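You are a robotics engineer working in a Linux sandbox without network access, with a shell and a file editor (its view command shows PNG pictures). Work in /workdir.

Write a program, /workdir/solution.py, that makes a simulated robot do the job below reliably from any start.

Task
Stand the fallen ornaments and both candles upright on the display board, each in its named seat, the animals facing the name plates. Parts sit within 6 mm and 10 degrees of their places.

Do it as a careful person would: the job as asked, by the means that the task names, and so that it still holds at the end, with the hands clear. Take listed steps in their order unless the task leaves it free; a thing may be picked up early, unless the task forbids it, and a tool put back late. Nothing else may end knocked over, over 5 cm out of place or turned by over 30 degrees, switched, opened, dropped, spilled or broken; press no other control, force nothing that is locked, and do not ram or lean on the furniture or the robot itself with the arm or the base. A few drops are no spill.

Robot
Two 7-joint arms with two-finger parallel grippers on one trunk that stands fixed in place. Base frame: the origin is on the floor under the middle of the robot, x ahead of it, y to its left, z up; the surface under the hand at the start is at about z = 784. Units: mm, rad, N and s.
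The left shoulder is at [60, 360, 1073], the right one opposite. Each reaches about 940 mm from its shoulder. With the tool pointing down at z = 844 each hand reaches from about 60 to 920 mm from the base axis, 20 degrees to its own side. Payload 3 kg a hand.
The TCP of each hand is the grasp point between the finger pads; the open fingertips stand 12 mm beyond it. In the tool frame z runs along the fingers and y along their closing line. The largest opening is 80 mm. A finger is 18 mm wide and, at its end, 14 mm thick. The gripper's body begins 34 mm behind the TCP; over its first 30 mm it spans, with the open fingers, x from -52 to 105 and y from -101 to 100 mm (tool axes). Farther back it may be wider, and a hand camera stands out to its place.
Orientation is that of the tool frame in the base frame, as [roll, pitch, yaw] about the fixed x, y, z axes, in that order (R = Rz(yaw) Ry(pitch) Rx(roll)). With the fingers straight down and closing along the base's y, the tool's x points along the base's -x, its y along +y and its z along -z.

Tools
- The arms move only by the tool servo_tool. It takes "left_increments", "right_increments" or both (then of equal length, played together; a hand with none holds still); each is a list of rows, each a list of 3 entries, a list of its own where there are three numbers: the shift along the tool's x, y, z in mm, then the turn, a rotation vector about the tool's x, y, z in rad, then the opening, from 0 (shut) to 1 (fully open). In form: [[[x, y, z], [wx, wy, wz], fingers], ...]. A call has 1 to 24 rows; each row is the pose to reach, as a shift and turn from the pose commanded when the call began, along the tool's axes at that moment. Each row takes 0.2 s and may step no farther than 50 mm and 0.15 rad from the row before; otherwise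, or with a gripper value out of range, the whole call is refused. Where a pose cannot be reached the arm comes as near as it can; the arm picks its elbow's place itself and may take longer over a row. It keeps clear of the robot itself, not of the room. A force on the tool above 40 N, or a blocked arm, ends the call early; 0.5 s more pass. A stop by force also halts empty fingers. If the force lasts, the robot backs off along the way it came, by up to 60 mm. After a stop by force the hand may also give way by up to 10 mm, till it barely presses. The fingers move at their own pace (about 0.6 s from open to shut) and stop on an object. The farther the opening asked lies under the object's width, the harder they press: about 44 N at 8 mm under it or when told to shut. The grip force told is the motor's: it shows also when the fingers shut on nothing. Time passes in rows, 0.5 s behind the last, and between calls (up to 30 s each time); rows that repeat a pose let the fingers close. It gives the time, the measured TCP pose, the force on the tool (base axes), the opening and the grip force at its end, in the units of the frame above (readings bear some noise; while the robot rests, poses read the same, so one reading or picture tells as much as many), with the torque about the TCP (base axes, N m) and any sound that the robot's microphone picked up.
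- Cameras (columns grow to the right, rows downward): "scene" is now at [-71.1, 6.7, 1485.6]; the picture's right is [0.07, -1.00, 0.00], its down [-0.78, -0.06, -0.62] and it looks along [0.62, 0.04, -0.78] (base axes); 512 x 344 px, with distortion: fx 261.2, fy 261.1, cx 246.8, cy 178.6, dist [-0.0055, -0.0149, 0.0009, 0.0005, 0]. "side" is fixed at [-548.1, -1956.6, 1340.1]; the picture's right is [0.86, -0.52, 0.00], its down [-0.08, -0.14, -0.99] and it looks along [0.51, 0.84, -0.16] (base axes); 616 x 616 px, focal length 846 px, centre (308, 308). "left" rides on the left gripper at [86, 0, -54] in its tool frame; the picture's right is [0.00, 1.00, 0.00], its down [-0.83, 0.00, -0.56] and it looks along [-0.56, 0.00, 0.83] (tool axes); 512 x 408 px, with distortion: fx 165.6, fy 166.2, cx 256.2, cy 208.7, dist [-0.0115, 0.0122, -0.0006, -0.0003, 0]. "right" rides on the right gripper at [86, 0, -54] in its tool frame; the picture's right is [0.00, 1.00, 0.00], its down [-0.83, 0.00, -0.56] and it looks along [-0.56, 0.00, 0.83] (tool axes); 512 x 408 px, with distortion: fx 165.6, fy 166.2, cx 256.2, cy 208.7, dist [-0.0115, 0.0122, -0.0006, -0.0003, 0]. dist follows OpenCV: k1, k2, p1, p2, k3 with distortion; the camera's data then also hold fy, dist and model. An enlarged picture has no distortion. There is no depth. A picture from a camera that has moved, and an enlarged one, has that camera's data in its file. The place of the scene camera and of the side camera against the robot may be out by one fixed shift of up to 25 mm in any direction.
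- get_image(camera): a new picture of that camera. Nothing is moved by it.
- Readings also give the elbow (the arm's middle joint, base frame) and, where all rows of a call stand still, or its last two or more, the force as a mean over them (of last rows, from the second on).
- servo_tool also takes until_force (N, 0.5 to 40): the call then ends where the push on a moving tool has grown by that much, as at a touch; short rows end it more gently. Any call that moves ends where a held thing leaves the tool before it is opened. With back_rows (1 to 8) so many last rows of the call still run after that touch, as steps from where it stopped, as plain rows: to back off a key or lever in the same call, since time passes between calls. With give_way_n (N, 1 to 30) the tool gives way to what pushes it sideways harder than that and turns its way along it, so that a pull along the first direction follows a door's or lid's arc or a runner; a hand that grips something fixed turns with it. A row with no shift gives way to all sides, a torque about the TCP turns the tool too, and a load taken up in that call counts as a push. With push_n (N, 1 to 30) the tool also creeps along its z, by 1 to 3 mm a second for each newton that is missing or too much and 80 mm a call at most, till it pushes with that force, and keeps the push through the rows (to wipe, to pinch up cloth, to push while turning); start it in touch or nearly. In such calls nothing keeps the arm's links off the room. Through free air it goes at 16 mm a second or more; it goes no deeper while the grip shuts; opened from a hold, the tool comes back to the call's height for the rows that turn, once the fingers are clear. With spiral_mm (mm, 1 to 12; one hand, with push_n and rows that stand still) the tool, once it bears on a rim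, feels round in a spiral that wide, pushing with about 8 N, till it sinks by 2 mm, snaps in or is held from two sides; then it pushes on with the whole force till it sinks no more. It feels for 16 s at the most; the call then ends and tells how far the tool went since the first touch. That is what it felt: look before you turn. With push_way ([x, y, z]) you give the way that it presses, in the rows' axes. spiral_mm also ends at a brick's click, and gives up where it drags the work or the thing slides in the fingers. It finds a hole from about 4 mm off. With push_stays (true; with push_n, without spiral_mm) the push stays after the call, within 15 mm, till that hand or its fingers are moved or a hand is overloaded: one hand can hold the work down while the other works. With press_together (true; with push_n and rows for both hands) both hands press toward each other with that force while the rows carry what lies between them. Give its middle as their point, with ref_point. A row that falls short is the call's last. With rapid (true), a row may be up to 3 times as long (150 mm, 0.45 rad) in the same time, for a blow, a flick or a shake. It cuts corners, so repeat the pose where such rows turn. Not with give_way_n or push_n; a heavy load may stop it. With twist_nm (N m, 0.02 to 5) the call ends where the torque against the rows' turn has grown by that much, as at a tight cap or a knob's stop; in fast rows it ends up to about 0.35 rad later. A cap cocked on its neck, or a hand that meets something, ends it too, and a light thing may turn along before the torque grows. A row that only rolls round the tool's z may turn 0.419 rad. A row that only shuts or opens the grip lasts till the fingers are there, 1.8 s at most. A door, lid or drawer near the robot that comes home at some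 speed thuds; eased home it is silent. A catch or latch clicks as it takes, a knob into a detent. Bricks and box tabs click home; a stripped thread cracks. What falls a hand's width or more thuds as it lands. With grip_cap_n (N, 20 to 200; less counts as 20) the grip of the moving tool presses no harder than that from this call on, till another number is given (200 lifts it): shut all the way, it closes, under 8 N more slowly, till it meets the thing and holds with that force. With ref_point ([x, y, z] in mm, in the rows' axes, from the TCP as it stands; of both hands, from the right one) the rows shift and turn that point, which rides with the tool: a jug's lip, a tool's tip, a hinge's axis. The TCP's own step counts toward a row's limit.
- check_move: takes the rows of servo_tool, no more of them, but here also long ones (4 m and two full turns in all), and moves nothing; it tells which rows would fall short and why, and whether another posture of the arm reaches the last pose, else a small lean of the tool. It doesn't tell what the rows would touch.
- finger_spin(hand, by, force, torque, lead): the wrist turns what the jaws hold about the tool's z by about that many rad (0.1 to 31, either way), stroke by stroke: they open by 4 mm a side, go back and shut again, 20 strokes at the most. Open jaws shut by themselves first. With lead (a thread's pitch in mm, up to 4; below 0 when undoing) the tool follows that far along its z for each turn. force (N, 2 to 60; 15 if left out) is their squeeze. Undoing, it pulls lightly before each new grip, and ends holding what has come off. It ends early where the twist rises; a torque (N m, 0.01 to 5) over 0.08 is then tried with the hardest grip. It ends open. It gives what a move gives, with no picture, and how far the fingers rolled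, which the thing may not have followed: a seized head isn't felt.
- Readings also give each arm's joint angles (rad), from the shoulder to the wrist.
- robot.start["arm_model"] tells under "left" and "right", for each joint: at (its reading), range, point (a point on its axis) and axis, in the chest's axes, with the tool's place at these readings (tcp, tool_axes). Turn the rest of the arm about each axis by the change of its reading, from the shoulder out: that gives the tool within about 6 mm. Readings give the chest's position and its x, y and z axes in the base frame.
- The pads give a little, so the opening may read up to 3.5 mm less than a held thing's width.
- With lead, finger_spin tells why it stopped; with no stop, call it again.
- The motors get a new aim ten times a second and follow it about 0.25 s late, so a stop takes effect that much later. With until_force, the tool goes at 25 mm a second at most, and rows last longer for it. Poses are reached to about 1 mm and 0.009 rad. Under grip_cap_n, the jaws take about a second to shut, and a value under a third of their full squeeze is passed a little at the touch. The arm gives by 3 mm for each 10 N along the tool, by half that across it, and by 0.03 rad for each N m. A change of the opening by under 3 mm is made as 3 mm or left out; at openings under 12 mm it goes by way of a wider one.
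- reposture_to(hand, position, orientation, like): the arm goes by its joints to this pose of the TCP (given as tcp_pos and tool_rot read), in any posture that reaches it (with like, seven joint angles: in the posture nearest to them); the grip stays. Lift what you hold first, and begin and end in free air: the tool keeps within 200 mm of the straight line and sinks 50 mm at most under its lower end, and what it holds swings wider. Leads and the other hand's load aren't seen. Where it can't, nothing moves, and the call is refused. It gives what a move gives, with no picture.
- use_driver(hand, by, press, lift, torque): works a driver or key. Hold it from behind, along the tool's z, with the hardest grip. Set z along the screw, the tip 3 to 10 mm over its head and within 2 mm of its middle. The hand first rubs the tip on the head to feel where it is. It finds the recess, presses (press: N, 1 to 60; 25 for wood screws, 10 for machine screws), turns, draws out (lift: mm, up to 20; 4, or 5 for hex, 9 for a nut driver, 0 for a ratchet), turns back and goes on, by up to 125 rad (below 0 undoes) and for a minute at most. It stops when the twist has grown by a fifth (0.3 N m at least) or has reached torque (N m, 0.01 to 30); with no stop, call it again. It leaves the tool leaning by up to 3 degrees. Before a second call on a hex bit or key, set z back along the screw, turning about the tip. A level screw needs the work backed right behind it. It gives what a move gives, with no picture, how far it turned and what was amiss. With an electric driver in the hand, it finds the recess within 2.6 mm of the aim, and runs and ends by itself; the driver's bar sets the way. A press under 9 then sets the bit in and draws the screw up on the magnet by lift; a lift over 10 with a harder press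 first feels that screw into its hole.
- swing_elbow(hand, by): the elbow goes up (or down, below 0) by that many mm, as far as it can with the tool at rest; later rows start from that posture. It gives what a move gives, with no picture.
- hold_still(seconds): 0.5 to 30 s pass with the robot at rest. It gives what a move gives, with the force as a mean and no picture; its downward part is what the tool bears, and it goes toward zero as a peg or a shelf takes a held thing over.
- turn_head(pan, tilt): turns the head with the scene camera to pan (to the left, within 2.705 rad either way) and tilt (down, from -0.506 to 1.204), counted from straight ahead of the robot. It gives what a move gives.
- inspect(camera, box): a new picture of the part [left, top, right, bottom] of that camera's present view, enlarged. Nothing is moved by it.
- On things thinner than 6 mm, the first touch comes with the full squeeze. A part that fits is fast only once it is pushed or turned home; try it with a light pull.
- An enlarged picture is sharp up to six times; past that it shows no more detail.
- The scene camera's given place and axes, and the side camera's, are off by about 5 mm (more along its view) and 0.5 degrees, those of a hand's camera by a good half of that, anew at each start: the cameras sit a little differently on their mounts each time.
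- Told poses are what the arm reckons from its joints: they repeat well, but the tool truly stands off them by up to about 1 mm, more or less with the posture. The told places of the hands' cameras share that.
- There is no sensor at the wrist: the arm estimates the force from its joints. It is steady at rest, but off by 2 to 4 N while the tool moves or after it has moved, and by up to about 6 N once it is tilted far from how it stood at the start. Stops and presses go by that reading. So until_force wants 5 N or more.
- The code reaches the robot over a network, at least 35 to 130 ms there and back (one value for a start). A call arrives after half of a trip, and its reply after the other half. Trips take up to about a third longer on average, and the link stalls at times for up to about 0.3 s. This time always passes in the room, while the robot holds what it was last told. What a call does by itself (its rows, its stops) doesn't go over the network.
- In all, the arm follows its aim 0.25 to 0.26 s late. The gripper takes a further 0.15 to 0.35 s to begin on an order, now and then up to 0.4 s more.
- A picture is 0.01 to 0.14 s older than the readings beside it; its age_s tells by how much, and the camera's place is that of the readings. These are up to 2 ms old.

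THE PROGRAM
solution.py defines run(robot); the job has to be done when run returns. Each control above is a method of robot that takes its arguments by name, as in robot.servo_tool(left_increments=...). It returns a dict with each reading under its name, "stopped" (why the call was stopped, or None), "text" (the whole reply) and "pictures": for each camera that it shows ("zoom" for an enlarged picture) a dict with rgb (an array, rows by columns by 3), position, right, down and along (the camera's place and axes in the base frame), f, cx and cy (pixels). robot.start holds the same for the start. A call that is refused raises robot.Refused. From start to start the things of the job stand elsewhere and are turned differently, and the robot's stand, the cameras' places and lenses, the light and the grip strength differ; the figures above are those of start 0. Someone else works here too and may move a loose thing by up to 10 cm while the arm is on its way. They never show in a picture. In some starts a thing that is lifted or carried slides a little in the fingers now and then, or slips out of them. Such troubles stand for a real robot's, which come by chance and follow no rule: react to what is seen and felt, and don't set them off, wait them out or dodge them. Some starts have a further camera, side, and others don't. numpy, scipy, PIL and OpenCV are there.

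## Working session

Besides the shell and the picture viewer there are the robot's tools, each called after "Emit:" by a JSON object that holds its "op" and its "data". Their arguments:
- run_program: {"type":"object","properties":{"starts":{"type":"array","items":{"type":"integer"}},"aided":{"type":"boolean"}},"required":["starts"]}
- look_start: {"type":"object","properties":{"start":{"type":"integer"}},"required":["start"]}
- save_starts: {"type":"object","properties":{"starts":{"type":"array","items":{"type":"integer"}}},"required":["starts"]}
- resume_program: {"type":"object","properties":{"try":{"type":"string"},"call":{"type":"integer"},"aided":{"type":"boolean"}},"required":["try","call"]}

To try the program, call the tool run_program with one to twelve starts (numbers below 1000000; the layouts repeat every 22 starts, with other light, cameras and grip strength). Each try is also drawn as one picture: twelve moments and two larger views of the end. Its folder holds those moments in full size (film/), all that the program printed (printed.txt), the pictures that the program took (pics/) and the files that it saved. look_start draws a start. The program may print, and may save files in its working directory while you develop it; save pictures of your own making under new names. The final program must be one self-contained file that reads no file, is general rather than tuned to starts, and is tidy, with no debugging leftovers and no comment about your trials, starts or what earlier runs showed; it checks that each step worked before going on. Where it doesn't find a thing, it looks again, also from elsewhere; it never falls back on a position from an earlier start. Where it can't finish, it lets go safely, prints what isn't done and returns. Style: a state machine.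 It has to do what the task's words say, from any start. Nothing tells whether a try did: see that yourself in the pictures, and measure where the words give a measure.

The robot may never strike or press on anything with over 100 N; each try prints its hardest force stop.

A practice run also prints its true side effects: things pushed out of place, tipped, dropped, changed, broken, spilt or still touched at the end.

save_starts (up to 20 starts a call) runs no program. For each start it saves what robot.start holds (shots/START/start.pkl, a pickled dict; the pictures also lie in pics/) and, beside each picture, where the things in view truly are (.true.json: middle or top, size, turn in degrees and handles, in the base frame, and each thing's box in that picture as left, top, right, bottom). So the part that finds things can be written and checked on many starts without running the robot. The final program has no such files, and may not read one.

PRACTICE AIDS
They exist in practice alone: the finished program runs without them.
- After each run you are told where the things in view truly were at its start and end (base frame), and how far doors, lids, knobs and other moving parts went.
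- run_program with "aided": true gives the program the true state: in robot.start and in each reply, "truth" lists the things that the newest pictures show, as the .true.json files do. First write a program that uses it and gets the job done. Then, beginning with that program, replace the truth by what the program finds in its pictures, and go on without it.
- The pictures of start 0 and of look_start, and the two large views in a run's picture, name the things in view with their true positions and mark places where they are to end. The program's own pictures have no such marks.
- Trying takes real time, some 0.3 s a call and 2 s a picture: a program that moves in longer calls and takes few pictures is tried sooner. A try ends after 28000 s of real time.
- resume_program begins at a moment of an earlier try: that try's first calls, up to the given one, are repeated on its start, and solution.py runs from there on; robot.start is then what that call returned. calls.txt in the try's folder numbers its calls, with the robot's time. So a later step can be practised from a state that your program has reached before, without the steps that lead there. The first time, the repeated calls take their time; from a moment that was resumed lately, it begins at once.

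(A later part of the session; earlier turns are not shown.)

```bash
cd /workdir; cat dev/offline.py dev/fake.py; du -sh runs; df -h /workdir /tmp | tail -2; ls runs | sed 's/_.*//' | uniq -c | tr '\n' ' '
```

```text
import pickle,sys,time,json,glob
sys.path.insert(0,'/workdir/tools')
from grid import grid
np.set_printoptions(precision=2,suppress=True,linewidth=200)
class OffCam:
    def __init__(s,name): s.cell=None; s.name=name; s.error=np.eye(4); s.cast=np.zeros(3); s.anchor=None; s.hand=name in HANDS
def old_views(run,cams):
    out=[]
    for p in pickle.load(open(f'/workdir/runs/{run}/shots.pkl','rb')):
        if p['cam'] not in cams: continue
        boxes=[]
        for h,T,w in (('left',p['TL'],p['wl']),('right',p['TR'],p['wr'])): boxes+=(Gripper.at(w).in_view if h==p['cam'] else Gripper.at(w).boxes).moved(T)
        v=View(cams[p['cam']],p,boxes,np.vstack([move_balls(T,WRIST_BALLS) for T in (p['TL'],p['TR'])])); v.tag=p['tag']; v.rgb=p['rgb']; out.append(v)
    return out
def draw(v,pts,size=320,zoom=True,cols=None):
    uv=v.pixels(pts)
    if not len(uv): return np.zeros((size,size,3),np.uint8)
    c=(uv.min(0)+uv.max(0))/2; k=size/(np.ptp(uv,axis=0).max()*1.3)
    if not zoom: c=v.size/2; k=size/v.size.max()
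    M=np.array([[k,0,size/2-k*c[0]],[0,k,size/2-k*c[1]]])
    im=cv2.warpAffine(v.rgb[:,:,::-1].copy(),M,(size,size),flags=cv2.INTER_CUBIC); im=cv2.convertScaleAbs(im,alpha=110/max(im.mean(),50))
    for i,u in enumerate(uv@M[:,:2].T+M[:,2]): cv2.circle(im,tuple((u*8).astype(int)),5,(255,0,255) if cols is None or cols[i] else (0,255,0),-1,cv2.LINE_AA,3)
    return im
def six(T): return np.r_[T[:3,3],Rotation.from_matrix(T[:3,:3]).as_euler('xyz',degrees=True)]
def load_rec(run,final=True):
    d=pickle.load(open(sorted(glob.glob(f'/workdir/runs/{run}*/rec.pkl'),key=len)[0],'rb')); cams={n:OffCam(n) for n in('left','right','scene')}
    for r in d['views']:
        r['things']=[('pot' if n=='flo'+'wers' else n,p) for n,p in r['things']]; r['tag']=r['tag'].replace('flo'+'wers','pot')
        if 'fitted' in r and r['fitted'][0]=='flo'+'wers': r['fitted']=('pot',r['fitted'][1])
    for n,c in cams.items(): c.error=d['errors'][n]; c.cast=d['casts'][n]
    d['cams']=cams; cc=Cell.__new__(Cell); cc.board=cc.room=d['board']
    for c in cams.values(): c.cell=cc
    def view(i):
        r=d['views'][i]; p=dict(r['picture']); p['rgb']=cv2.imdecode(p['jpg'],1)
        v=View(cams[r['cam']],p,[b for n,h in r['hands'].items() for b in (Gripper.at(h[1]).in_view if n==r['cam'] else Gripper.at(h[1]).boxes).moved(h[0])],r['balls']); v.rgb=p['rgb']; v.tag=r['tag']; v.rec=r; v.number=i; v.told=r.get('anchor',np.eye(4))@v.told; return v
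    d['view']=view; d['tags']=[(r['cam'],r['tag']) for r in d['views']]
    d['of']=lambda tag,hand: [view(i) for i,(c,t) in enumerate(d['tags']) if t==tag and (c!='scene')==hand]
    return d
def known(d,i,name=None,k=0):
    r=d['views'][i]; P=[p for n,p in r['things'] if n==name]; return P[k]
def screens_of(d,i,name,k=0):
    r=d['views'][i]; skip=[j for j,(n,p) in enumerate(r['things']) if n==name][k]
    return [move_balls(p,SHAPES[n].balls) for j,(n,p) in enumerate(r['things']) if j!=skip and p is not None]
def show(v,shape,frame,size=280,screens=()):
    p=shape.outline(frame,v.eye)[0]; return draw(v,p,size,cols=v.sees(p,screens))
def true_of(d,name):
    out={}
    for r in d['views']:
        for t in r['truth'] or ():
            if name in t['name'] and 'small' not in t['name'] and 'snuffer' not in t['name']: out[tuple(np.round(np.array(t['centre'])/30))]=t
    return list(out.values())
def cell_at(d,i,n=0):
    c=Cell(FakeRobot(n)); r=d['views'][i]; c.board=c.room=d['board']; c.freshener=r['freshener']
    for t,(_,p),s in zip(c.things,r['things'],r['seats']): t.pose=p; t.seat=None if s is None else SEATS[s]
    for h in c.hands.values(): c.robot.set(h.name,h.arm.outline(h.home[None])[0][0],h.home)
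    c.readings.update(c.robot.r); return c
import pickle,sys
class FakeRefused(Exception): pass
class FakeRobot:
    Refused=FakeRefused
    def __init__(s,n):
        s.start=pickle.load(open(f'/workdir/shots/{n}/start.pkl','rb'))
        import json; s.start['truth']=json.load(open(f'/workdir/shots/{n}/pics/000_scene.true.json'))['things']
        s.r={k:v for k,v in s.start.items() if k not in('pictures','truth','arm_model')}; s.r['stopped']=None
        ch=pose(np.array(s.start['chest axes']).T,s.start['chest position']); s.arm={h:Arm(s.start['arm_model'][h],ch) for h in HANDS}; s.trace=[]
    def T(s,h): return pose(Rotation.from_euler('xyz',s.r[h+'_tool_rot']).as_matrix(),s.r[h+'_tcp_pos'])
    def set(s,h,T,q):
        s.r[h+'_tcp_pos']=T[:3,3].tolist(); s.r[h+'_tool_rot']=Rotation.from_matrix(T[:3,:3]).as_euler('xyz').tolist(); s.r[h+'_joint angles']=list(q)
    def reposture_to(s,hand,position,orientation,like):
        s.r['time_s']+=1+np.abs(np.array(like)-s.r[hand+'_joint angles']).max()/.6; s.trace.append((hand,np.round(position)))
        s.set(hand,pose(Rotation.from_euler('xyz',orientation).as_matrix(),position),like); return dict(s.r)
    def servo_tool(s,left_increments=None,right_increments=None,**kw):
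        for h,rows in (('left',left_increments),('right',right_increments)):
            if rows:
                T=s.T(h)@twist(np.r_[rows[-1][0],rows[-1][1]]); q=s.arm[h].follow(np.array(s.r[h+'_joint angles']),T[None]); s.r['time_s']+=.5+.2*len(rows)
                if q is not None: s.set(h,T,q[0])
                s.r[h+'_width']=80*rows[-1][2]
        return dict(s.r)
    def get_image(s,**k): return dict(s.r)
    inspect=get_image
6.5G	runs
/dev/vda        252G  8.2G   73G  11% /
/dev/vda        252G  8.2G   73G  11% /
      1 004       1 005       1 006       1 007       1 008       1 009       1 010       1 011       1 012       1 013       5 014       1 015       6 016       1 017       1 018       1 019       1 020       1 021       1 022       1 023       2 024      12 025       4 026       1 027       1 028       8 029      12 030      12 031      12 032      12 033      12 034       1 035       8 036 
```

```bash
cd /workdir; cat > dev/potheld.py <<'EOF'
# held-pot benchmark: args: part nparts [variant file]
import os
C0=np.array([-48.9,-40.5,164.0])
part,nparts=int(sys.argv[1]),int(sys.argv[2]); MODE=sys.argv[3]
if len(sys.argv)>4: exec(open(sys.argv[4]).read())
runs=sorted(os.path.basename(os.path.dirname(p)) for p in glob.glob('/workdir/runs/03[346]_start*/rec.pkl'))[part::nparts]
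shape=SHAPES['pot']; out=[]
for run in runs:
    d=load_rec(run); V=d['views']; rng=np.random.default_rng(sum(map(ord,run)))
    idx=[i for i,r in enumerate(V) if r.get('fitted',('',))[0]=='pot']
    pairs=idx[::2]
    if MODE=='slip': pairs=[p for p in pairs if rng.random()<.35]
    for i in pairs:
        r=V[i+1]; tr=[t for k in (i,i+1) for t in V[k]['truth'] or () if 'flower pot' in t['name']]
        if not tr: continue
        tool,width,_,_,believed=r['hands'][r['cam']]; c=np.array(tr[-1]['centre'])
        err=lambda f: np.linalg.norm(apply(f,C0)-c)
        pads=backed(tool,-PAD_MIDDLE); old=r['fitted'][1]
        screens=[move_balls(p,SHAPES[n].balls) for n,p in r['things'] if p is not None]
        if MODE=='slip':
            s=rng.uniform(-1,1,3)*(10,10,30)
            if err(old)>6: continue
            believed=pads@pose(turn(Y,s[2]),(s[0],0,s[1]))@inverse(pads)@old
        views=[d['view'](i),d['view'](i+1)]; t=time.process_time()
        f=fit_held(shape,believed,pads,views,screens,False)
        print(run,i,V[i]['cam'],V[i]['tag'].replace(' ','_'),f'{err(believed):.1f} {err(old):.1f} {err(f):.1f}',*(f'{agreement(shape,f,v,screens):.2f}' for v in views),f'{time.process_time()-t:.1f}',flush=True)
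EOF
cat > tools/ph.sh <<'EOF'
#!/bin/bash
# usage: tools/ph.sh name mode [variant]
for k in 0 1; do /workdir/tools/run.sh /workdir/dev/potheld.py $k 2 $2 $3 > /tmp/ph_$1_$2_$k.txt 2>&1 & done; wait
cat /tmp/ph_$1_$2_[01].txt | sort > /tmp/ph_$1_$2.txt
awk '{n++; if($7>5)a++; if($7>10)b++; if($7>25)c++; t+=$10; s+=($7<10?$7:10)} END{print n" cases, >5mm "a", >10mm "b", >25mm "c", mean capped "s/n", mean time "t/n}' /tmp/ph_$1_$2.txt
EOF
chmod +x tools/ph.sh; time tools/ph.sh base asis; awk '$7>8' /tmp/ph_base_asis.txt | head -60
```

```text
221 cases, >5mm 43, >10mm 26, >25mm 14, mean capped 3.10905, mean time 2.76244
033_start113 232 left place_pot 5.3 9.4 9.5 0.54 0.62 2.8
033_start113 234 left place_pot 9.1 8.7 8.7 0.56 0.64 3.0
033_start119 182 left place_pot 1.1 22.6 24.3 0.78 0.78 2.7
033_start124 176 left place_pot 0.4 18.1 18.5 0.65 0.80 2.8
033_start124 182 left place_pot 0.2 19.7 23.2 0.78 0.80 3.1
034_start113 193 left place_pot 1.2 22.9 23.0 0.73 0.70 3.4
034_start35 181 left place_pot 8.8 8.7 8.1 0.71 0.55 2.2
034_start35 195 left place_pot 5.4 10.8 10.7 0.41 0.83 3.7
034_start35 197 left place_pot 10.1 14.0 13.8 0.46 0.84 3.1
034_start35 199 left place_pot 14.9 10.9 10.4 0.42 0.86 3.6
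034_start35 201 left place_pot 10.6 17.7 17.6 0.52 0.75 3.2
034_start35 203 left place_pot 18.2 16.4 16.5 0.56 0.76 3.2
036_start1 37 scene lift_pot 3.6 7.5 8.2 0.41 0.54 1.2
036_start12 31 scene lift_pot 33.2 35.3 34.9 0.58 0.63 1.5
036_start12 59 scene pass_on_pot 15.8 18.2 17.4 0.48 0.62 3.1
036_start18 31 scene lift_pot 47.5 48.0 60.5 0.00 0.73 2.1
036_start18 33 scene pass_on_pot 43.3 37.6 37.7 0.27 0.69 3.8
036_start18 35 right pass_on_pot 37.0 39.3 39.0 0.36 0.63 6.1
036_start18 38 left place_pot 30.6 102.3 101.7 0.50 0.45 8.0
036_start18 40 scene lift_pot 102.2 140.8 161.3 0.18 0.68 5.7
036_start18 46 left place_pot 123.0 139.6 132.0 0.38 0.69 3.2
036_start18 48 scene lift_pot 128.1 127.5 116.6 0.37 0.63 5.9
036_start18 50 scene lift_pot 119.4 114.8 111.4 0.36 0.67 5.7
036_start18 56 left place_pot 114.9 123.6 125.0 0.46 0.72 2.1
036_start18 58 left place_pot 122.9 123.2 124.4 0.44 0.71 2.3
036_start18 60 left place_pot 124.2 122.8 126.2 0.48 0.73 2.0
036_start18 62 left place_pot 135.4 132.5 138.3 0.45 0.65 2.3
036_start2 32 scene lift_pot 46.5 18.4 18.4 0.00 0.62 1.5
036_start2 34 scene pass_on_pot 64.9 4.1 17.6 0.70 0.44 3.0
036_start4 31 scene lift_pot 46.9 8.7 58.7 0.00 0.65 1.3
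real	5m47.344s
user	9m16.735s
sys	1m0.303s
```

```bash
cd /workdir; for r in 033_start119 033_start124 034_start113 034_start35; do echo == $r; grep -n "load pot\|lower\|sits" runs/$r/log.txt | tail -22 | tr -s ' ' | cut -c1-170 | grep -A1 "load pot" | tail -16; done; tools/run.sh dev/view.py 034_start35 181 182 193 194 195 196 197 198 201 202 203 204 && echo ok
```

```text
== 033_start119
294: load pot [173, 174] [0.76 0.53] moved [-0. -0.3 0.5 0.2 -1.5 0.2] err[ 41.9 -4.8 -132.3] tilt 19/19 yaw -90/180.0 w 70.2 3.0s
301: load pot [176, 177] [0.6 0.79] moved [-0. -0.7 -1.5 0.4 -0.2 1.1] err[ 38.1 -49.5 -123.8] tilt 2/1 yaw -90/-180.0 w 69.7 4.5s
302: load pot [178, 179] [0.56 0.81] moved [-1.1 -0. -0.8 0. -0.1 -0.4] err[ 40.7 -49.1 -124.3] tilt 1/1 yaw -90/180.0 w 69.7 4.3s
303: load pot [180, 181] [0.61 0.83] moved [ 0.3 0.1 0.1 0.1 -0.1 -0.1] err[ 40.2 -49. -124.2] tilt 0/0 yaw -90/180.0 w 69.7 0.3s
306: lower -1.9 [-1.9 -0.1 0.1 0.1 0.3 0.2] [0.5, -1.2, -0.8]
307: load pot [182, 183] [0.74 0.75] moved [ -4.2 -1.9 -3.1 2.6 -12.4 4.6] err[ 35.1 -58.2 -130.9] tilt 13/0 yaw -87/180.0 w 69.7 3.9s
308: sits False [ 17.8 -8.7 -7.1 -5.9 -11.8 2.9] err[ 35.1 -58.2 -130.9] tilt 13/0 yaw -87/180.0
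309: load pot [184, 185] [0.59 0.84] moved [ 5.9 1.2 1.8 -3.8 12. -5.4] err[ 50.6 -25.2 -126.1] tilt 13/13 yaw -92/177.0 w 69.7 4.5s
310: load pot [186, 187] [0.6 0.81] moved [-0.5 0.5 0.4 -0.1 -0.1 0.1] err[ 39.3 -49.4 -124. ] tilt 0/0 yaw -90/180.0 w 69.7 0.3s
313: lower -1.2 [-1.2 0. 0.2 0. 0.3 0.1] [-0.8, -0.2, -1.0]
314: load pot [188, 189] [0.55 0.86] moved [ 0.2 -0.1 -0.4 -0.1 0.5 -0.2] err[ 40. -49. -123.3] tilt 1/0 yaw -90/180.0 w 69.7 4.2s
315: sits True [-0.6 -0. -0.6 0.1 0.8 -0.1] err[ 40. -49. -123.3] tilt 1/0 yaw -90/180.0
== 033_start124
262: load pot [169, 170] [0.79 0.54] moved [ 0.3 0.3 -2. 0.2 -0. 0.7] err[ 41.8 -0.8 -132. ] tilt 20/20 yaw -90/-180.0 w 71.0 2.8s
270: load pot [172, 173] [0.6 0.75] moved [-0.6 0.2 -2.7 1. -0.4 0.5] err[ 40.7 -48. -123.7] tilt 1/0 yaw -89/-179.0 w 69.4 4.5s
271: load pot [174, 175] [0.59 0.79] moved [-0. -0.2 -0.3 -0.1 0. -0.2] err[ 41.5 -49.1 -123. ] tilt 0/1 yaw -90/180.0 w 69.4 4.0s
274: lower -1.0 [-1. 0.4 0. 0.1 0.3 0.1] [3.0, -1.9, 6.6]
275: load pot [176, 177] [0.67 0.8 ] moved [ -1.5 -1.1 -3.7 3. -11.3 4.9] err[ 36.5 -56.9 -127.1] tilt 12/0 yaw -87/180.0 w 69.4 4.2s
276: sits False [ 16.3 -8. -3.4 -6.3 -10.6 3.2] err[ 36.5 -56.9 -127.1] tilt 12/0 yaw -87/180.0
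277: load pot [178, 179] [0.62 0.83] moved [ 2.5 1.3 3.3 -4. 10.8 -5.6] err[ 51.7 -27.8 -125.7] tilt 12/12 yaw -92/177.0 w 69.4 4.4s
278: load pot [180, 181] [0.56 0.83] moved [-0.3 -0.1 0.3 0. 0.2 0. ] err[ 41.2 -48.9 -123.2] tilt 0/0 yaw -90/180.0 w 69.4 4.3s
281: lower -0.6 [-0.7 0.2 -0.2 0.3 -0. 0.1] [2.6, -1.2, 2.0]
282: load pot [182, 183] [0.72 0.8 ] moved [ -1.6 -0.9 -4.2 3.2 -12.3 5.2] err[ 36.2 -58.2 -127. ] tilt 14/0 yaw -86/180.0 w 69.4 4.4s
283: sits False [ 18.5 -8.5 -3. -6.8 -11.9 3.6] err[ 36.2 -58.2 -127. ] tilt 14/0 yaw -86/180.0
284: load pot [184, 185] [0.57 0.84] moved [ 2.7 1.1 3.6 -4.5 11.7 -6.2] err[ 53.1 -24.6 -125.1] tilt 14/13 yaw -92/176.0 w 69.4 4.2s
285: load pot [186, 187] [0.58 0.82] moved [ 0.7 -0.2 -0.2 0.1 -0. -0.1] err[ 40.9 -49.6 -122.7] tilt 0/1 yaw -90/180.0 w 69.4 4.0s
288: lower -0.4 [-0.3 -0.3 0.2 -0.1 0.2 -0.1] [2.3, -1.2, 6.6]
289: load pot [188, 189] [0.55 0.82] moved [-1.1 -0.2 0.9 -0.1 0.4 0.3] err[ 40.4 -48.2 -124.2] tilt 1/0 yaw -90/180.0 w 69.4 4.0s
290: sits True [-1.6 1.9 -1.4 -0.2 0.6 -0.2] err[ 40.4 -48.2 -124.2] tilt 1/0 yaw -90/180.0
== 034_start113
320: load pot [186, 187] [0.79 0.47] moved [ 1.7 0.7 -2.5 0.2 -0.2 0.4] err[ 41.2 -0.6 -133.5] tilt 20/20 yaw -90/-180.0 w 70.7 4.0s
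327: load pot [189, 190] [0.53 0.79] moved [-0.1 -0.4 -3.5 0.6 -0.6 0.8] err[ 38.5 -48.7 -125.3] tilt 1/1 yaw -90/-180.0 w 69.7 5.0s
328: load pot [191, 192] [0.62 0.81] moved [ 0.5 0.3 0.2 -0.1 0.1 -0.2] err[ 39.8 -48.7 -124.1] tilt 0/0 yaw -90/180.0 w 69.7 5.0s
331: lower -1.3 [-1.3 -0.8 -0.1 0. 0.3 -0. ] [-3.6, -0.1, 2.2]
332: load pot [193, 194] [0.73 0.72] moved [ -4.4 -1.7 -3.4 2.3 -12.5 4.8] err[ 35.7 -58.2 -130.9] tilt 13/0 yaw -88/180.0 w 69.7 5.4s
333: sits False [ 18.1 -8.9 -6.7 -5.7 -11.9 2.5] err[ 35.7 -58.2 -130.9] tilt 13/0 yaw -88/180.0
334: load pot [195, 196] [0.54 0.85] moved [ 5.2 1.2 2.7 -3.6 11.8 -5.8] err[ 51.3 -23.7 -127.4] tilt 13/13 yaw -91/177.0 w 69.7 6.0s
335: load pot [197, 198] [0.59 0.83] moved [ 1. 0.1 -0.5 -0. 0.2 0.1] err[ 39.4 -49.7 -123.1] tilt 0/0 yaw -90/180.0 w 69.7 4.5s
338: lower 0.0 [ 0. -0.2 -0.1 0.1 0.3 -0.1] [-3.1, 0.4, 1.9]
339: load pot [199, 200] [0.56 0.8 ] moved [-1.3 0.2 0.1 -0.1 0.2 0.4] err[ 39.8 -48.7 -124.3] tilt 1/0 yaw -90/180.0 w 69.7 4.6s
340: sits True [-0.4 -0.4 -1.1 -0.4 0.6 -0. ] err[ 39.8 -48.7 -124.3] tilt 1/0 yaw -90/180.0
== 034_start35
287: load pot [181, 182] [0.69 0.55] moved [ 0.1 0.6 0.4 -0.5 -0.4 -0.1] err[ 83.9 -94.4 -54.2] tilt 83/86 yaw 154/60.0 w 71.1 3.6s
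290: lower 2.1 [-1.3 -0.8 -1.7 -0.3 -0. -0.2] [0.9, 0.2, -3.8]
291: load pot [183, 184] [0.67 0.51] moved [-0.4 0.9 1.1 1. -0.9 -0.7] err[ 81.1 -93.7 -59.2] tilt 83/83 yaw 142/60.0 w 71.1 2.3s
307: load pot [192, 193] [0.69 0.52] moved [-0.7 0.2 -0.7 -1.3 4.4 0. ] err[ 98.9 -52.5 -81. ] tilt 55/54 yaw -119/119.0 w 70.4 4.6s
314: load pot [195, 196] [0.41 0.84] moved [-8.2 0.7 1.8 -0.6 -4. -0.4] err[ 42.1 -52.9 -129.4] tilt 4/3 yaw -90/179.0 w 69.4 4.8s
315: load pot [197, 198] [0.44 0.85] moved [-2.5 -1.4 0.6 -1. -0.3 -1.1] err[ 42.2 -44.5 -134.4] tilt 1/1 yaw -91/179.0 w 69.4 5.3s
316: load pot [199, 200] [0.43 0.83] moved [ 2.4 1.3 -1. 1. 0.2 1.2] err[ 40. -42.9 -134.2] tilt 1/1 yaw -89/-180.0 w 69.4 4.6s
317: lower -6.5 [-6.5 -0.1 0.5 0.4 -0.1 0.2] [-3.2, -1.4, 0.3]
318: load pot [201, 202] [0.53 0.74] moved [ 8. -0.7 -6.4 1.8 -10. 4.3] err[ 39.1 -56.4 -127.2] tilt 11/1 yaw -87/180.0 w 69.4 4.8s
319: sits False [ 18.6 -7.1 0. -4.9 -10. 2.5] err[ 39.1 -56.4 -127.2] tilt 11/1 yaw -87/180.0
320: load pot [203, 204] [0.54 0.74] moved [ 1.6 -0.1 -0.8 1.1 0. 1.8] err[ 47.1 -34.9 -130. ] tilt 1/12 yaw -89/177.0 w 69.4 4.7s
326: load pot [206, 207] [0.69 0.84] moved [ 2.1 1.1 4.4 -4.5 10.1 -7.5] err[ 54.6 -29.1 -123. ] tilt 13/12 yaw -92/176.0 w 69.4 5.0s
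327: load pot [208, 209] [0.6 0.73] moved [-0.9 0.4 -0.1 0.1 0.1 0.2] err[ 40.5 -48.4 -122.4] tilt 0/0 yaw -90/180.0 w 69.4 4.9s
330: lower -1.3 [-1.4 0.1 -0.1 -0.1 0.4 0. ] [-2.9, -2.4, 2.4]
331: load pot [210, 211] [0.5 0.76] moved [ 1.5 -0.2 0.3 -0.3 0.5 -0.6] err[ 41.2 -48.5 -121.1] tilt 1/0 yaw -90/180.0 w 69.4 3.8s
332: sits True [-1.1 0.7 0.4 0.6 0.9 -0.3] err[ 41.2 -48.5 -121.1] tilt 1/0 yaw -90/180.0
ok
```

View /workdir/viz/m.png

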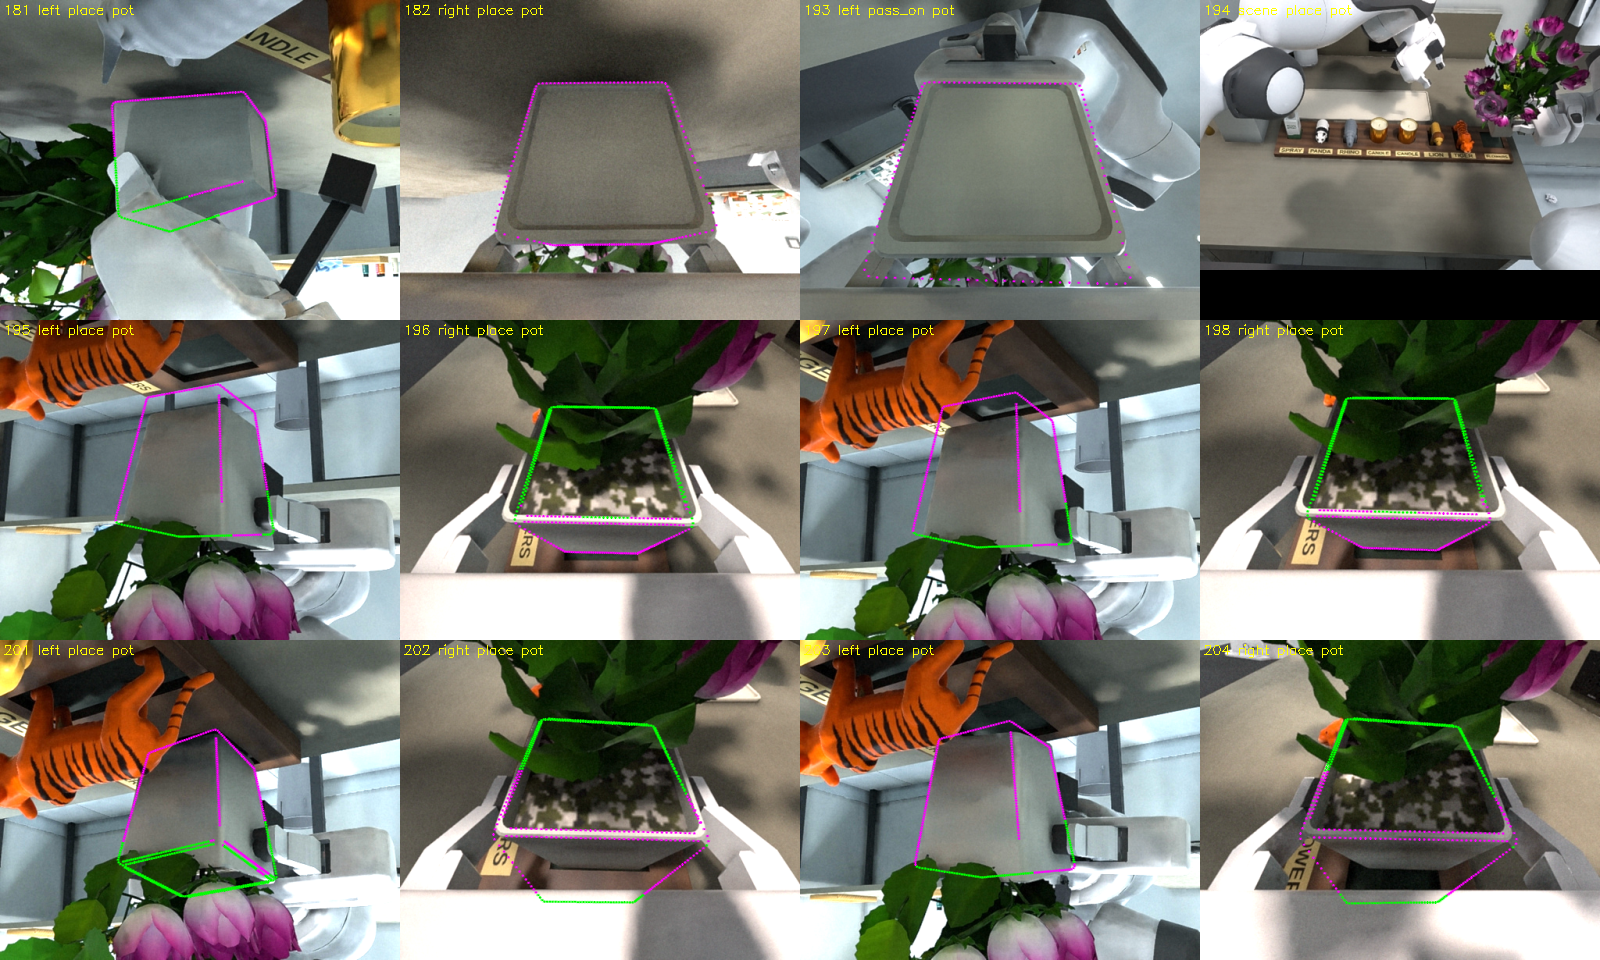

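```bash
cd /workdir; cat src/60_cell.py; sed -n 1,80p src/52_board.py; cat src/36_room.py
```

```text
# ------------------------------------------------------- what the robot knows

class Thing:
    """One thing of the job. Its pose is None while it is held or has not been found."""

    def __init__(self, name):
        self.name, self.shape = name, SHAPES[name]
        self.pose = self.picked_at = self.seat = self.last_seen = None
        self.picks, self.setbacks, self.failed_grips = collections.Counter(), 0, []
        self.made_way = False

    @property
    def balls(self):
        return move_balls(self.pose, self.shape.balls)

    @property
    def centre(self):
        return apply(self.pose, self.shape.centre)


class Cell:
    """The robot with its latest readings, and the places of everything round it."""

    def __init__(self, robot):
        self.robot, self.readings = robot, dict(robot.start)
        self.hands = {name: Hand(self, name) for name in HANDS}
        self.cameras = {name: Camera(self, name) for name in HANDS + ("scene",)}
        self.things = [Thing(name) for name in ORDER]
        self.freshener = None
        self.board = self.room = None

    def call(self, control, **arguments):
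        try:
            reply = getattr(self.robot, control)(**arguments)
        except self.robot.Refused as refusal:
            raise Refusal(f"{control} was refused: {refusal}") from None
        self.readings.update(reply)
        return reply

    def park_hands(self):
        """Takes both hands out of the way, first the one that came last."""
        for hand in sorted(self.hands.values(), key=lambda hand: -hand.travelled):
            hand.park()

    def on_board(self, points):
        return (np.abs(apply(inverse(self.board), points)[..., :2]) < BOARD_HALF).all(-1)

    def in_board(self, points):
        return self.on_board(points) & (points[:, 2] < self.board[2, 3] + 1)

    def on_table(self, point):
        place = apply(inverse(self.room), point)[:2]
        return any((place > low).all() and (place < high).all() for low, high in TABLE_TOP)

    def ground(self, point):
        """About the height of what a thing at this place lies on."""
        return self.board[2, 3] - (2 if self.on_board(point) else BOARD_THICKNESS - 2)

    def placed(self, without=None):
        return [thing for thing in self.things if thing.pose is not None and thing is not without]

    def free_seats(self, thing):
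        taken = [other.seat for other in self.things if other is not thing]
        return [seat for seat in SEATS if seat.name == thing.name and seat not in taken]

    def room_wanted(self, things, height=30, radius=35):
        """Balls where these things lie, and one at this height over each of their free seats."""
        over_seats = np.array([(*(seat.centre + Z * height), radius) for thing in things for seat in self.free_seats(thing)])
        return np.vstack([NOTHING, move_balls(self.board, over_seats.reshape(-1, 4)), *(thing.balls for thing in things)])

    def screens(self, without=None):
        """The balls of everything that stands on the table."""
        freshener = [] if self.freshener is None else [move_balls(self.freshener, FRESHENER)]
        return [thing.balls for thing in self.placed(without)] + freshener

    def obstacles(self, hand=None, without=None, parked=False, more=()):
        """The room and the placed things, and for a given hand the other arm, as it stands or parked."""
        boxes = [(self.room, *box) for box in FURNITURE] + [(self.board, *BOARD_BOX), (np.eye(4), *ROBOT_STAND), *more]
        balls = [one + (0, 0, 0, 2) for one in self.screens(without)]
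        if self.freshener is None:
            boxes.append((self.room, *BEHIND_BOARD))
        if hand:
            other_boxes, other_balls = hand.other.solid(hand.other.home if parked else None)
            boxes, balls = boxes + other_boxes, balls + other_balls
        return Obstacles(boxes, balls)


# --------------------------------------------------------- finding the board

WOOD_RISES, LIGHT_FALLS = np.array([0, 2.0, 0]), np.array([-0.6, 0, 0])


def border(centre, half, is_round=False):
    """Points on the border of a rectangle or circle of the board, with their outward normals."""
    if is_round:
        angles = np.arange(40) * math.pi / 20
        normals = np.column_stack([np.cos(angles), np.sin(angles), 0 * angles])
        return centre + normals * half[0], normals
    sides = [(normal, along * t) for normal, along in ((X, Y), (-X, Y), (Y, X), (-Y, X)) for t in np.linspace(-0.84, 0.84, 11)]
    normals, spread = np.array(sides).transpose(1, 0, 2)
    return centre + (normals + spread) * (*half, 0), normals


def board_edges(board, eye, seats=SEATS):
    """Borders of the name plates and of the felt that shows in the seats: points, normals and kinds of edge."""
    points, normals, kinds = [], [], []
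    for seat in seats:
        rim, outward = border(seat.centre, seat.half, seat.round)
        wall_shows = ((apply(inverse(board), eye) - rim) * outward).sum(1) < 0
        plate, around = border(np.array([PLATE_X, seat.centre[1], PLATE_Z]), PLATE_HALF)
        points += [rim - np.outer(wall_shows, Z * FELT_DEPTH), plate]
        normals += [outward, around]
        kinds += [WOOD_RISES] * len(rim) + [LIGHT_FALLS] * len(plate)
    points, normals = apply(board, np.vstack(points)), np.vstack(normals) @ board[:3, :3].T
    return points, unit(np.cross(np.cross(Z, normals), eye - points)), np.array(kinds)


def match_board(view, near, reach, yaws, cell_size, screens=()):
    """The board's frame where its drawing fits the picture best, and the correlation there."""
    def grid(half):
        x, y = np.meshgrid(*[np.arange(-n, n + 1) * cell_size for n in (half // cell_size)], indexing="ij")
        return np.dstack([x, y, 0 * x])

    drawn = grid(BOARD_HALF + 14)
    drawing = np.zeros(drawn.shape[:2] + (2,), np.float32)
    drawing[(np.abs(drawn[..., :2]) < BOARD_HALF).all(2)] = (0.4, 0.2)
    for seat in SEATS:
        offset = (drawn - seat.centre)[..., :2] / seat.half
        drawing[np.linalg.norm(offset, 2 if seat.round else np.inf, axis=2) < 1] = (-0.2, 0)
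        drawing[(np.abs(drawn[..., :2] - (PLATE_X, seat.centre[1])) < PLATE_HALF).all(2)] = (0.1, 0.35)
    ground, best = grid(BOARD_HALF + 14 + reach), (-1, None)
    for yaw in yaws:
        frame = near @ pose(turn(Z, yaw))
        points = apply(frame, ground.reshape(-1, 3)).reshape(ground.shape)
        seen = (view.sees(points, screens) if screens else view.inside(points)).astype(np.float32)
        tones = view.sample(view.tones, points)
        tones = np.dstack([tones[..., 1], -tones[..., 2] - 0.1]) * seen[..., None]
        product, energy, drawn_energy = (cv2.matchTemplate(a, b, cv2.TM_CCORR) for a, b in (
            (tones, drawing), ((tones ** 2).sum(2), np.ones_like(drawing[..., 0])), (seen, (drawing ** 2).sum(2))))
        scores = product / np.sqrt(np.abs(energy * drawn_energy) + 0.01 * (drawing ** 2).sum() ** 2)
        row, column = np.unravel_index(scores.argmax(), scores.shape)
        if scores.max() > best[0]:
            best = scores.max(), frame @ pose(None, ground[row, column] - drawn[0, 0])
    return best[1], best[0]


def calibrate(board, views, board_play, camera_play, screens=()):
    """Fits the board's frame and the cameras' errors to the edges in all views.

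    A play says how far (mm, then rad) each is expected to be off. Returns the board and the share of edges met.
    """
    cameras = list(dict.fromkeys(view.camera for view in views))
    before = [camera.error for camera in cameras]
    plays = np.concatenate([board_play] + [camera_play] * len(cameras) + [(0.6,) * 3 + (0.0003,) * 3] * len(views))
    first, change = board, np.zeros(len(plays))
    for reach in (8, 5, 3, 2, 2, 1.5):
        rows, wanted, met = [np.diag(1 / plays)], [-change / plays], []
        for number, view in enumerate(views):
            points, normals, kinds = board_edges(board, view.eye)
            seen = view.sees(points, screens)
            if seen.sum() < 12:
                continue
            points, normals = points[seen], normals[seen]
            offsets, clearness = view.edges(points, normals, reach, kinds[seen])
            row = np.zeros((len(points), len(plays)))


# ---------------------------------------------- the board and the room round it
# Places are in the board's frame: origin in the middle of its top, x away from the name plates.
# The room's frame is the board's as it is first found.

TABLE_HEIGHT = 784.0
BOARD_HALF = np.array([65.0, 340.0])
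BOARD_THICKNESS = 17.0
POCKET_DEPTH, FELT_DEPTH = 6.0, 3.2
PLATE_X, PLATE_Z, PLATE_HALF = -51.5, 1.0, np.array([9.45, 34.4])
SEAT_X = 11.0
TABLE_TOP = (((-340, -380), (417, 385)), ((-340, 0), (-20, 520)))
FURNITURE = (
    ((-333, -369, -800), (417, 1200, -BOARD_THICKNESS)),                      # table
    ((412, -1500, -800), (700, 1500, 1500)),                                  # wall
    ((-28, 377, -20), (417, 513, 1500)),                                      # pillar
    ((-90, 505, -20), (417, 1200, 1500)),                                     # other people's things
    ((200, -1500, -800), (417, -495, -40)),                                   # dresser
    ((355, -1500, -40), (417, -495, 1500)),                                   # mirror
    ((220, -1500, 140), (417, -510, 1500)))                                   # curtain
BOARD_BOX = ((*-BOARD_HALF, -BOARD_THICKNESS), (*BOARD_HALF, 0))
BEHIND_BOARD = ((70, -480, -20), (417, 385, 205))
FRESHENER = Shape.strung(np.array([0, 0, 20, 46]), np.array([0, 0, 185, 46]))
ROBOT_STAND = ((-400, -500, 0), (170, 500, 742))                              # in the base frame


class Seat:
    def __init__(self, name, y, length, width):
        self.name, self.centre, self.half = name, np.array([SEAT_X, y, 0.0]), np.array([length, width]) / 2
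        self.round = name == "candle"

    def poses(self, board):
        """The ways in which its thing may stand in it; an animal has one, facing the name plate."""
        folds = SHAPES[self.name].folds
        return np.array([board @ pose(turn(Z, 180 + 360 * k / folds), self.centre - Z * POCKET_DEPTH) for k in range(folds)])


SEATS = [Seat("spray", 289.6, 38.7, 38.7), Seat("panda", 206.7, 54.6, 36.2), Seat("rhino", 123.8, 57.6, 39.2),
         Seat("candle", 40.8, 53.1, 53.1), Seat("candle", -42.2, 53.1, 53.1), Seat("lion", -123.3, 57.1, 31.2),
         Seat("tiger", -200.4, 87.9, 33.2), Seat("pot", -295.6, 59.5, 59.5)]

# The pot comes last, because its flowers overhang the seats beside it.
ORDER = ("panda", "rhino", "lion", "spray", "candle", "candle", "tiger", "pot")
```

```bash
cd /workdir; time tools/ph.sh base slip; awk '$7>8' /tmp/ph_base_slip.txt | head -60
```

```text
68 cases, >5mm 21, >10mm 17, >25mm 4, mean capped 4.20588, mean time 3.40882
033_start113 218 left place_pot 68.0 1.5 25.9 0.61 0.00 2.8
033_start113 251 left place_pot 45.4 1.2 30.7 0.52 0.73 3.9
033_start119 180 left place_pot 35.2 1.2 12.6 0.65 0.23 3.4
033_start119 188 left place_pot 33.1 1.7 13.8 0.56 0.63 2.8
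033_start122 221 left place_pot 33.0 1.3 13.1 0.76 0.00 3.6
033_start124 184 left place_pot 47.8 0.6 10.2 0.63 0.21 3.3
033_start124 186 left place_pot 47.6 0.6 13.1 0.71 0.00 3.1
033_start124 188 left place_pot 41.7 0.8 15.9 0.54 0.79 3.0
033_start127 183 left place_pot 42.9 2.1 20.7 0.67 0.76 3.8
033_start128 193 left place_pot 34.6 1.3 18.6 0.64 0.00 3.0
033_start131 191 left place_pot 37.1 3.0 25.1 0.56 0.00 7.3
034_start34 215 left place_pot 48.8 0.4 22.7 0.41 0.68 3.7
034_start35 192 right pass_on_pot 15.3 3.3 24.4 0.50 0.48 6.5
034_start35 210 left place_pot 41.2 2.8 34.9 0.62 0.00 3.8
036_start1 48 left place_pot 25.2 3.2 21.3 0.66 0.23 3.2
036_start2 34 scene pass_on_pot 5.3 4.1 19.7 0.67 0.46 3.1
036_start3 38 left place_pot 62.4 0.7 13.1 0.39 0.84 6.2
real	2m16.175s
user	3m32.180s
sys	0m23.514s
```

```bash
cd /workdir; python3 - <<'EOF'
s=open('dev/potheld.py').read()
s=s.replace("""        views=[d['view'](i)""","""        elif err(old)<3 and rng.random()>.2: continue
        views=[d['view'](i)""")
s=s.replace("""        if MODE=='slip':
            s=""","""        if MODE!='slip' and run=='036_start18' and i>38: continue
        if MODE=='slip':
            s=""")
s=s.replace("f=fit_held(shape,believed,pads,views,screens,False)","f=fit_held(shape,believed,pads,views,screens,False)\n        pickle.dump((believed,f),open(f'/tmp/phfit/{MODE}_{run}_{i}.pkl','wb'))")
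open('dev/potheld.py','w').write(s)
EOF
mkdir -p /tmp/phfit /tmp/var
cat > /tmp/var/v1.py <<'EOF'
ALONG=2.5; CLEAR_AT=0.10; GREY=(0.14,0.22)
def pot_creases():
    side = [([(26.4, 26.4, 8), (33.9, 33.9, 72)], [X, Y], "corner"), ([(26.0, -22, 0.7), (26.0, 22, 0.7)], [X, -Z], "corner"),
            ([(35.5, 31, 81), (35.5, -31, 81)], [X, Z], "band"), ([(33.8, -30, 82.4), (33.8, 30, 82.4)], [Z], "band")]
    return [(ends @ turn(Z, yaw), faces @ turn(Z, yaw), kind) for yaw in range(0, 360, 90) for ends, faces, kind in side]
SHAPES['pot'].creases=pot_creases(); OUTWARD_MIXES['band']=(-1,0,0)
def edges(self, points, normals, reach, mixes):
    pixel = np.linalg.norm(points - self.eye, axis=1).mean() / self.focal
    step = max(0.2, pixel / 2)
    count = math.ceil(reach / step) + 4
    offsets = np.arange(-count, count + 1) * step
    rays = points[:, None] + normals[:, None] * offsets[:, None]
    tones = ndimage.gaussian_filter1d(self.sample(self.tones, rays), ALONG, axis=0)
    slopes = ndimage.gaussian_filter1d(tones, 2, axis=1, order=1) * 5
    strength = np.where(mixes.any(1)[:, None], np.maximum(np.einsum("nsk,nk->ns", slopes, mixes), 0),
                        np.linalg.norm(slopes * (1, 2.5, 2), axis=2))
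    inner = self.sample(self.tones, rays - normals[:, None] * max(1.0, 2 * pixel)) - self.camera.cast
    grey = np.exp(-0.5 * (((inner[..., 1:] - (0, -0.05)) / GREY) ** 4).sum(2))
    strength = strength * ndimage.gaussian_filter1d(grey, 1, axis=0)
    best = (strength * np.exp(-0.5 * (offsets / reach) ** 2))[:, 4:-4].argmax(1) + 4
    before, peak, after = (strength[np.arange(len(points)), best + k] for k in (-1, 0, 1))
    found = offsets[best] + step * np.clip(0.5 * (before - after) / np.minimum(before - 2 * peak + after, -1e-9), -1, 1)
    usable = self.inside(rays[:, [0, -1]]).all(1) & (np.abs(found) < reach)
    return found, np.minimum(peak / CLEAR_AT, 1) * usable
View.edges=edges
def visible_outline(shape, frame, view, screens):
    if np.linalg.norm(apply(frame, shape.centre) - view.eye) < shape.radius + 5:
        return np.zeros((3, 0, 3))
    points, normals, kinds = shape.outline(frame, view.eye)
    if shape.leafy and is_upright(frame):
        kinds = np.where(apply(inverse(frame), points)[:, 2] < 4, "foot", kinds)
    seen = view.sees(points, screens) & ~view.camera.cell.in_board(points)
    plant = sum(view.sample(view.tint(colour), (points - normals)[None])[0] for colour in ("leaf", "blossom"))
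    seen &= (plant < 0.4) | ~screened(view.eye, points, move_balls(frame, shape.foliage))
    return points[seen], normals[seen], np.array([OUTWARD_MIXES.get(kind, (0, 0, 0)) for kind in kinds[seen]]).reshape(-1, 3)
def sunk(cell, shape, frame):
    places = apply(inverse(cell.board), apply(frame, shape.spheres[:, :3]))
    depth = shape.spheres[:, 3] - places[:, 2]
    inward = (BOARD_HALF - np.abs(places[:, :2])).min(1)
    for seat in SEATS:
        out = (np.abs(places[:, :2] - seat.centre[:2]) - seat.half).max(1) + shape.spheres[:, 3]
        depth = np.minimum(depth, np.maximum(out, depth - POCKET_DEPTH))
    return max(0, np.minimum(depth, inward).max(), TABLE_HEIGHT - shape.lowest(frame))
POT_PLAY=np.array([4, 1.5, 4, 0.03, 0.15, 0.03])
def fit_held(shape, believed, pads, views, screens, squared):
    def tried(guess, reaches=NEAR_SEARCH, play=POT_PLAY, bonus=0.0):
        frame = fit(shape, guess, views, play, screens, reaches, pads)
        score = np.average([agreement(shape, frame, view, screens) for view in views], weights=weights)
        return score + bonus - np.dot(difference(believed, frame, gripped), (0.003, 0.0015)) - 0.03*max(0,sunk(views[0].camera.cell,shape,frame)-2), frame
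    def slipped(across, along, swing):
        return pads @ pose(turn(Y, swing), (across, 0, along)) @ inverse(pads) @ believed
    def best():
        return max(found, key=lambda one: one[0])
    gripped = apply(inverse(believed), pads[:3, 3])
    shown = np.array([len(visible_outline(shape, believed, view, screens)[0]) for view in views])
    weights = np.clip(shown / AMPLE_POINTS, (0.2,1), 1) ** 2
    found = [(0.33, believed), tried(believed), tried(believed, WIDE_SEARCH)]
    if best()[0] < GOOD and abs(unit(views[0].eye - pads[:3, 3]) @ pads[:3, 1]) > 0.3:
        frames = [slipped(0, 0, swing) for swing in range(-40, 41, 8)]
        found += [tried(guess) for guess in best_matches(views[0], shape, frames, gripped, pads[:3, 1], screens, 3)]
    for enough, slips in ((GOOD, ((0, 8, -8), (0, 6, -6), (0, 9, -9))),
                          (FAIR, ((0, 16, -16), (0, 12), (0, 18, -18, 32, -32)))):
        if best()[0] < enough:
            found += [tried(slipped(*slip), (8, *NEAR_SEARCH)) for slip in itertools.product(*slips)]
            found.append(tried(best()[1]))
    return best()[1]
EOF
time (tools/ph.sh v1 slip /tmp/var/v1.py; tools/ph.sh v1 asis /tmp/var/v1.py); awk '$7>6' /tmp/ph_v1_slip.txt | head -40; echo;  awk '$7>6' /tmp/ph_v1_asis.txt | head -40
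```

```text
68 cases, >5mm 7, >10mm 4, >25mm , mean capped 2.52059, mean time 6.15147
88 cases, >5mm 22, >10mm 11, >25mm 3, mean capped 3.67386, mean time 5.33295
033_start128 193 left place_pot 34.6 1.3 11.8 0.43 0.79 9.7
034_start35 210 left place_pot 41.2 2.8 19.8 0.42 0.73 7.9
034_start40 181 right place_pot 35.8 1.5 8.2 0.76 0.70 4.2
034_start41 194 left place_pot 64.4 0.5 11.3 0.52 0.81 4.1
036_start2 34 scene pass_on_pot 5.3 4.1 15.9 0.64 0.47 8.1
036_start3 38 left place_pot 62.4 0.7 9.4 0.33 0.88 11.9

033_start113 236 left place_pot 9.5 7.4 10.9 0.42 0.78 8.4
034_start35 177 left place_pot 2.7 6.9 10.3 0.73 0.50 7.7
034_start35 179 left place_pot 6.4 7.9 7.2 0.67 0.61 4.7
034_start35 181 left place_pot 8.8 8.7 8.6 0.68 0.59 5.1
034_start35 192 right pass_on_pot 5.3 3.3 6.6 0.71 0.55 5.5
034_start35 197 left place_pot 10.1 14.0 13.3 0.38 0.84 4.8
034_start35 199 left place_pot 14.9 10.9 12.5 0.40 0.90 7.4
036_start1 37 scene lift_pot 3.6 7.5 6.8 0.37 0.62 7.3
036_start12 31 scene lift_pot 33.2 35.3 18.5 0.57 0.68 2.6
036_start12 57 scene lift_pot 38.4 5.8 8.3 0.38 0.83 8.4
036_start12 59 scene pass_on_pot 15.8 18.2 8.0 0.55 0.68 8.6
036_start12 61 right pass_on_pot 18.1 2.0 18.3 0.52 0.65 9.0
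036_start18 31 scene lift_pot 47.5 48.0 46.0 0.00 0.75 2.4
036_start18 35 right pass_on_pot 37.0 39.3 15.4 0.48 0.45 10.6
036_start18 38 left place_pot 30.6 102.3 36.6 0.41 0.77 12.1
036_start2 32 scene lift_pot 46.5 18.4 147.4 0.00 0.99 4.5
036_start2 34 scene pass_on_pot 64.9 4.1 16.8 0.59 0.50 8.8
036_start4 31 scene lift_pot 46.9 8.7 9.2 0.00 0.68 3.3
real	8m57.987s
user	14m2.468s
sys	0m51.760s
```

```bash
cd /workdir; cat > dev/phview.py <<'EOF'
exec(open(sys.argv[1]).read()); ims=[]; shape=SHAPES['pot']; recs={}
for a in sys.argv[2:]:
    mode,run,i=a.split(':'); i=int(i); d=recs[run]=recs.get(run) or load_rec(run); b,f=pickle.load(open(f'/tmp/phfit/{mode}_{run}_{i}.pkl','rb'))
    for k in (i,i+1):
        v=d['view'](k); im=v.rgb[:,:,::-1].copy(); im=cv2.convertScaleAbs(im,alpha=120/max(im.mean(),50)); s=400/im.shape[1]; im=cv2.resize(im,(400,int(im.shape[0]*s)),interpolation=cv2.INTER_AREA)
        p,n,m=visible_outline(shape,f,v,())
        if len(p)>5:
            o,c=v.edges(p,n,2.4,m); g=np.minimum(1,1.5*c)*np.exp(-.5*(o/.8)**2)
            for u,q in zip(v.pixels(p)*s,g): cv2.circle(im,tuple(np.clip(u*8,-9999,9999).astype(int)),7,(0,255,0) if q>.5 else (0,0,255),-1,cv2.LINE_AA,3)
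        cv2.putText(im,f"{run} {k} {v.rec['cam']} {len(p)} {agreement(shape,f,v):.2f}",(3,14),0,.45,(0,255,255),1); ims.append(np.pad(im,((0,320-im.shape[0]),(0,0),(0,0))))
while len(ims)%4: ims.append(ims[0]*0)
cv2.imwrite('/workdir/viz/m.png',np.vstack([np.hstack(ims[i:i+4]) for i in range(0,len(ims),4)]))
EOF
tools/run.sh dev/phview.py /tmp/var/v1.py asis:036_start2:32 asis:036_start2:34 asis:036_start18:31 asis:036_start18:38 asis:034_start35:197 asis:036_start12:61 slip:034_start35:210 slip:033_start128:193 && echo ok
```

```text
ok
```

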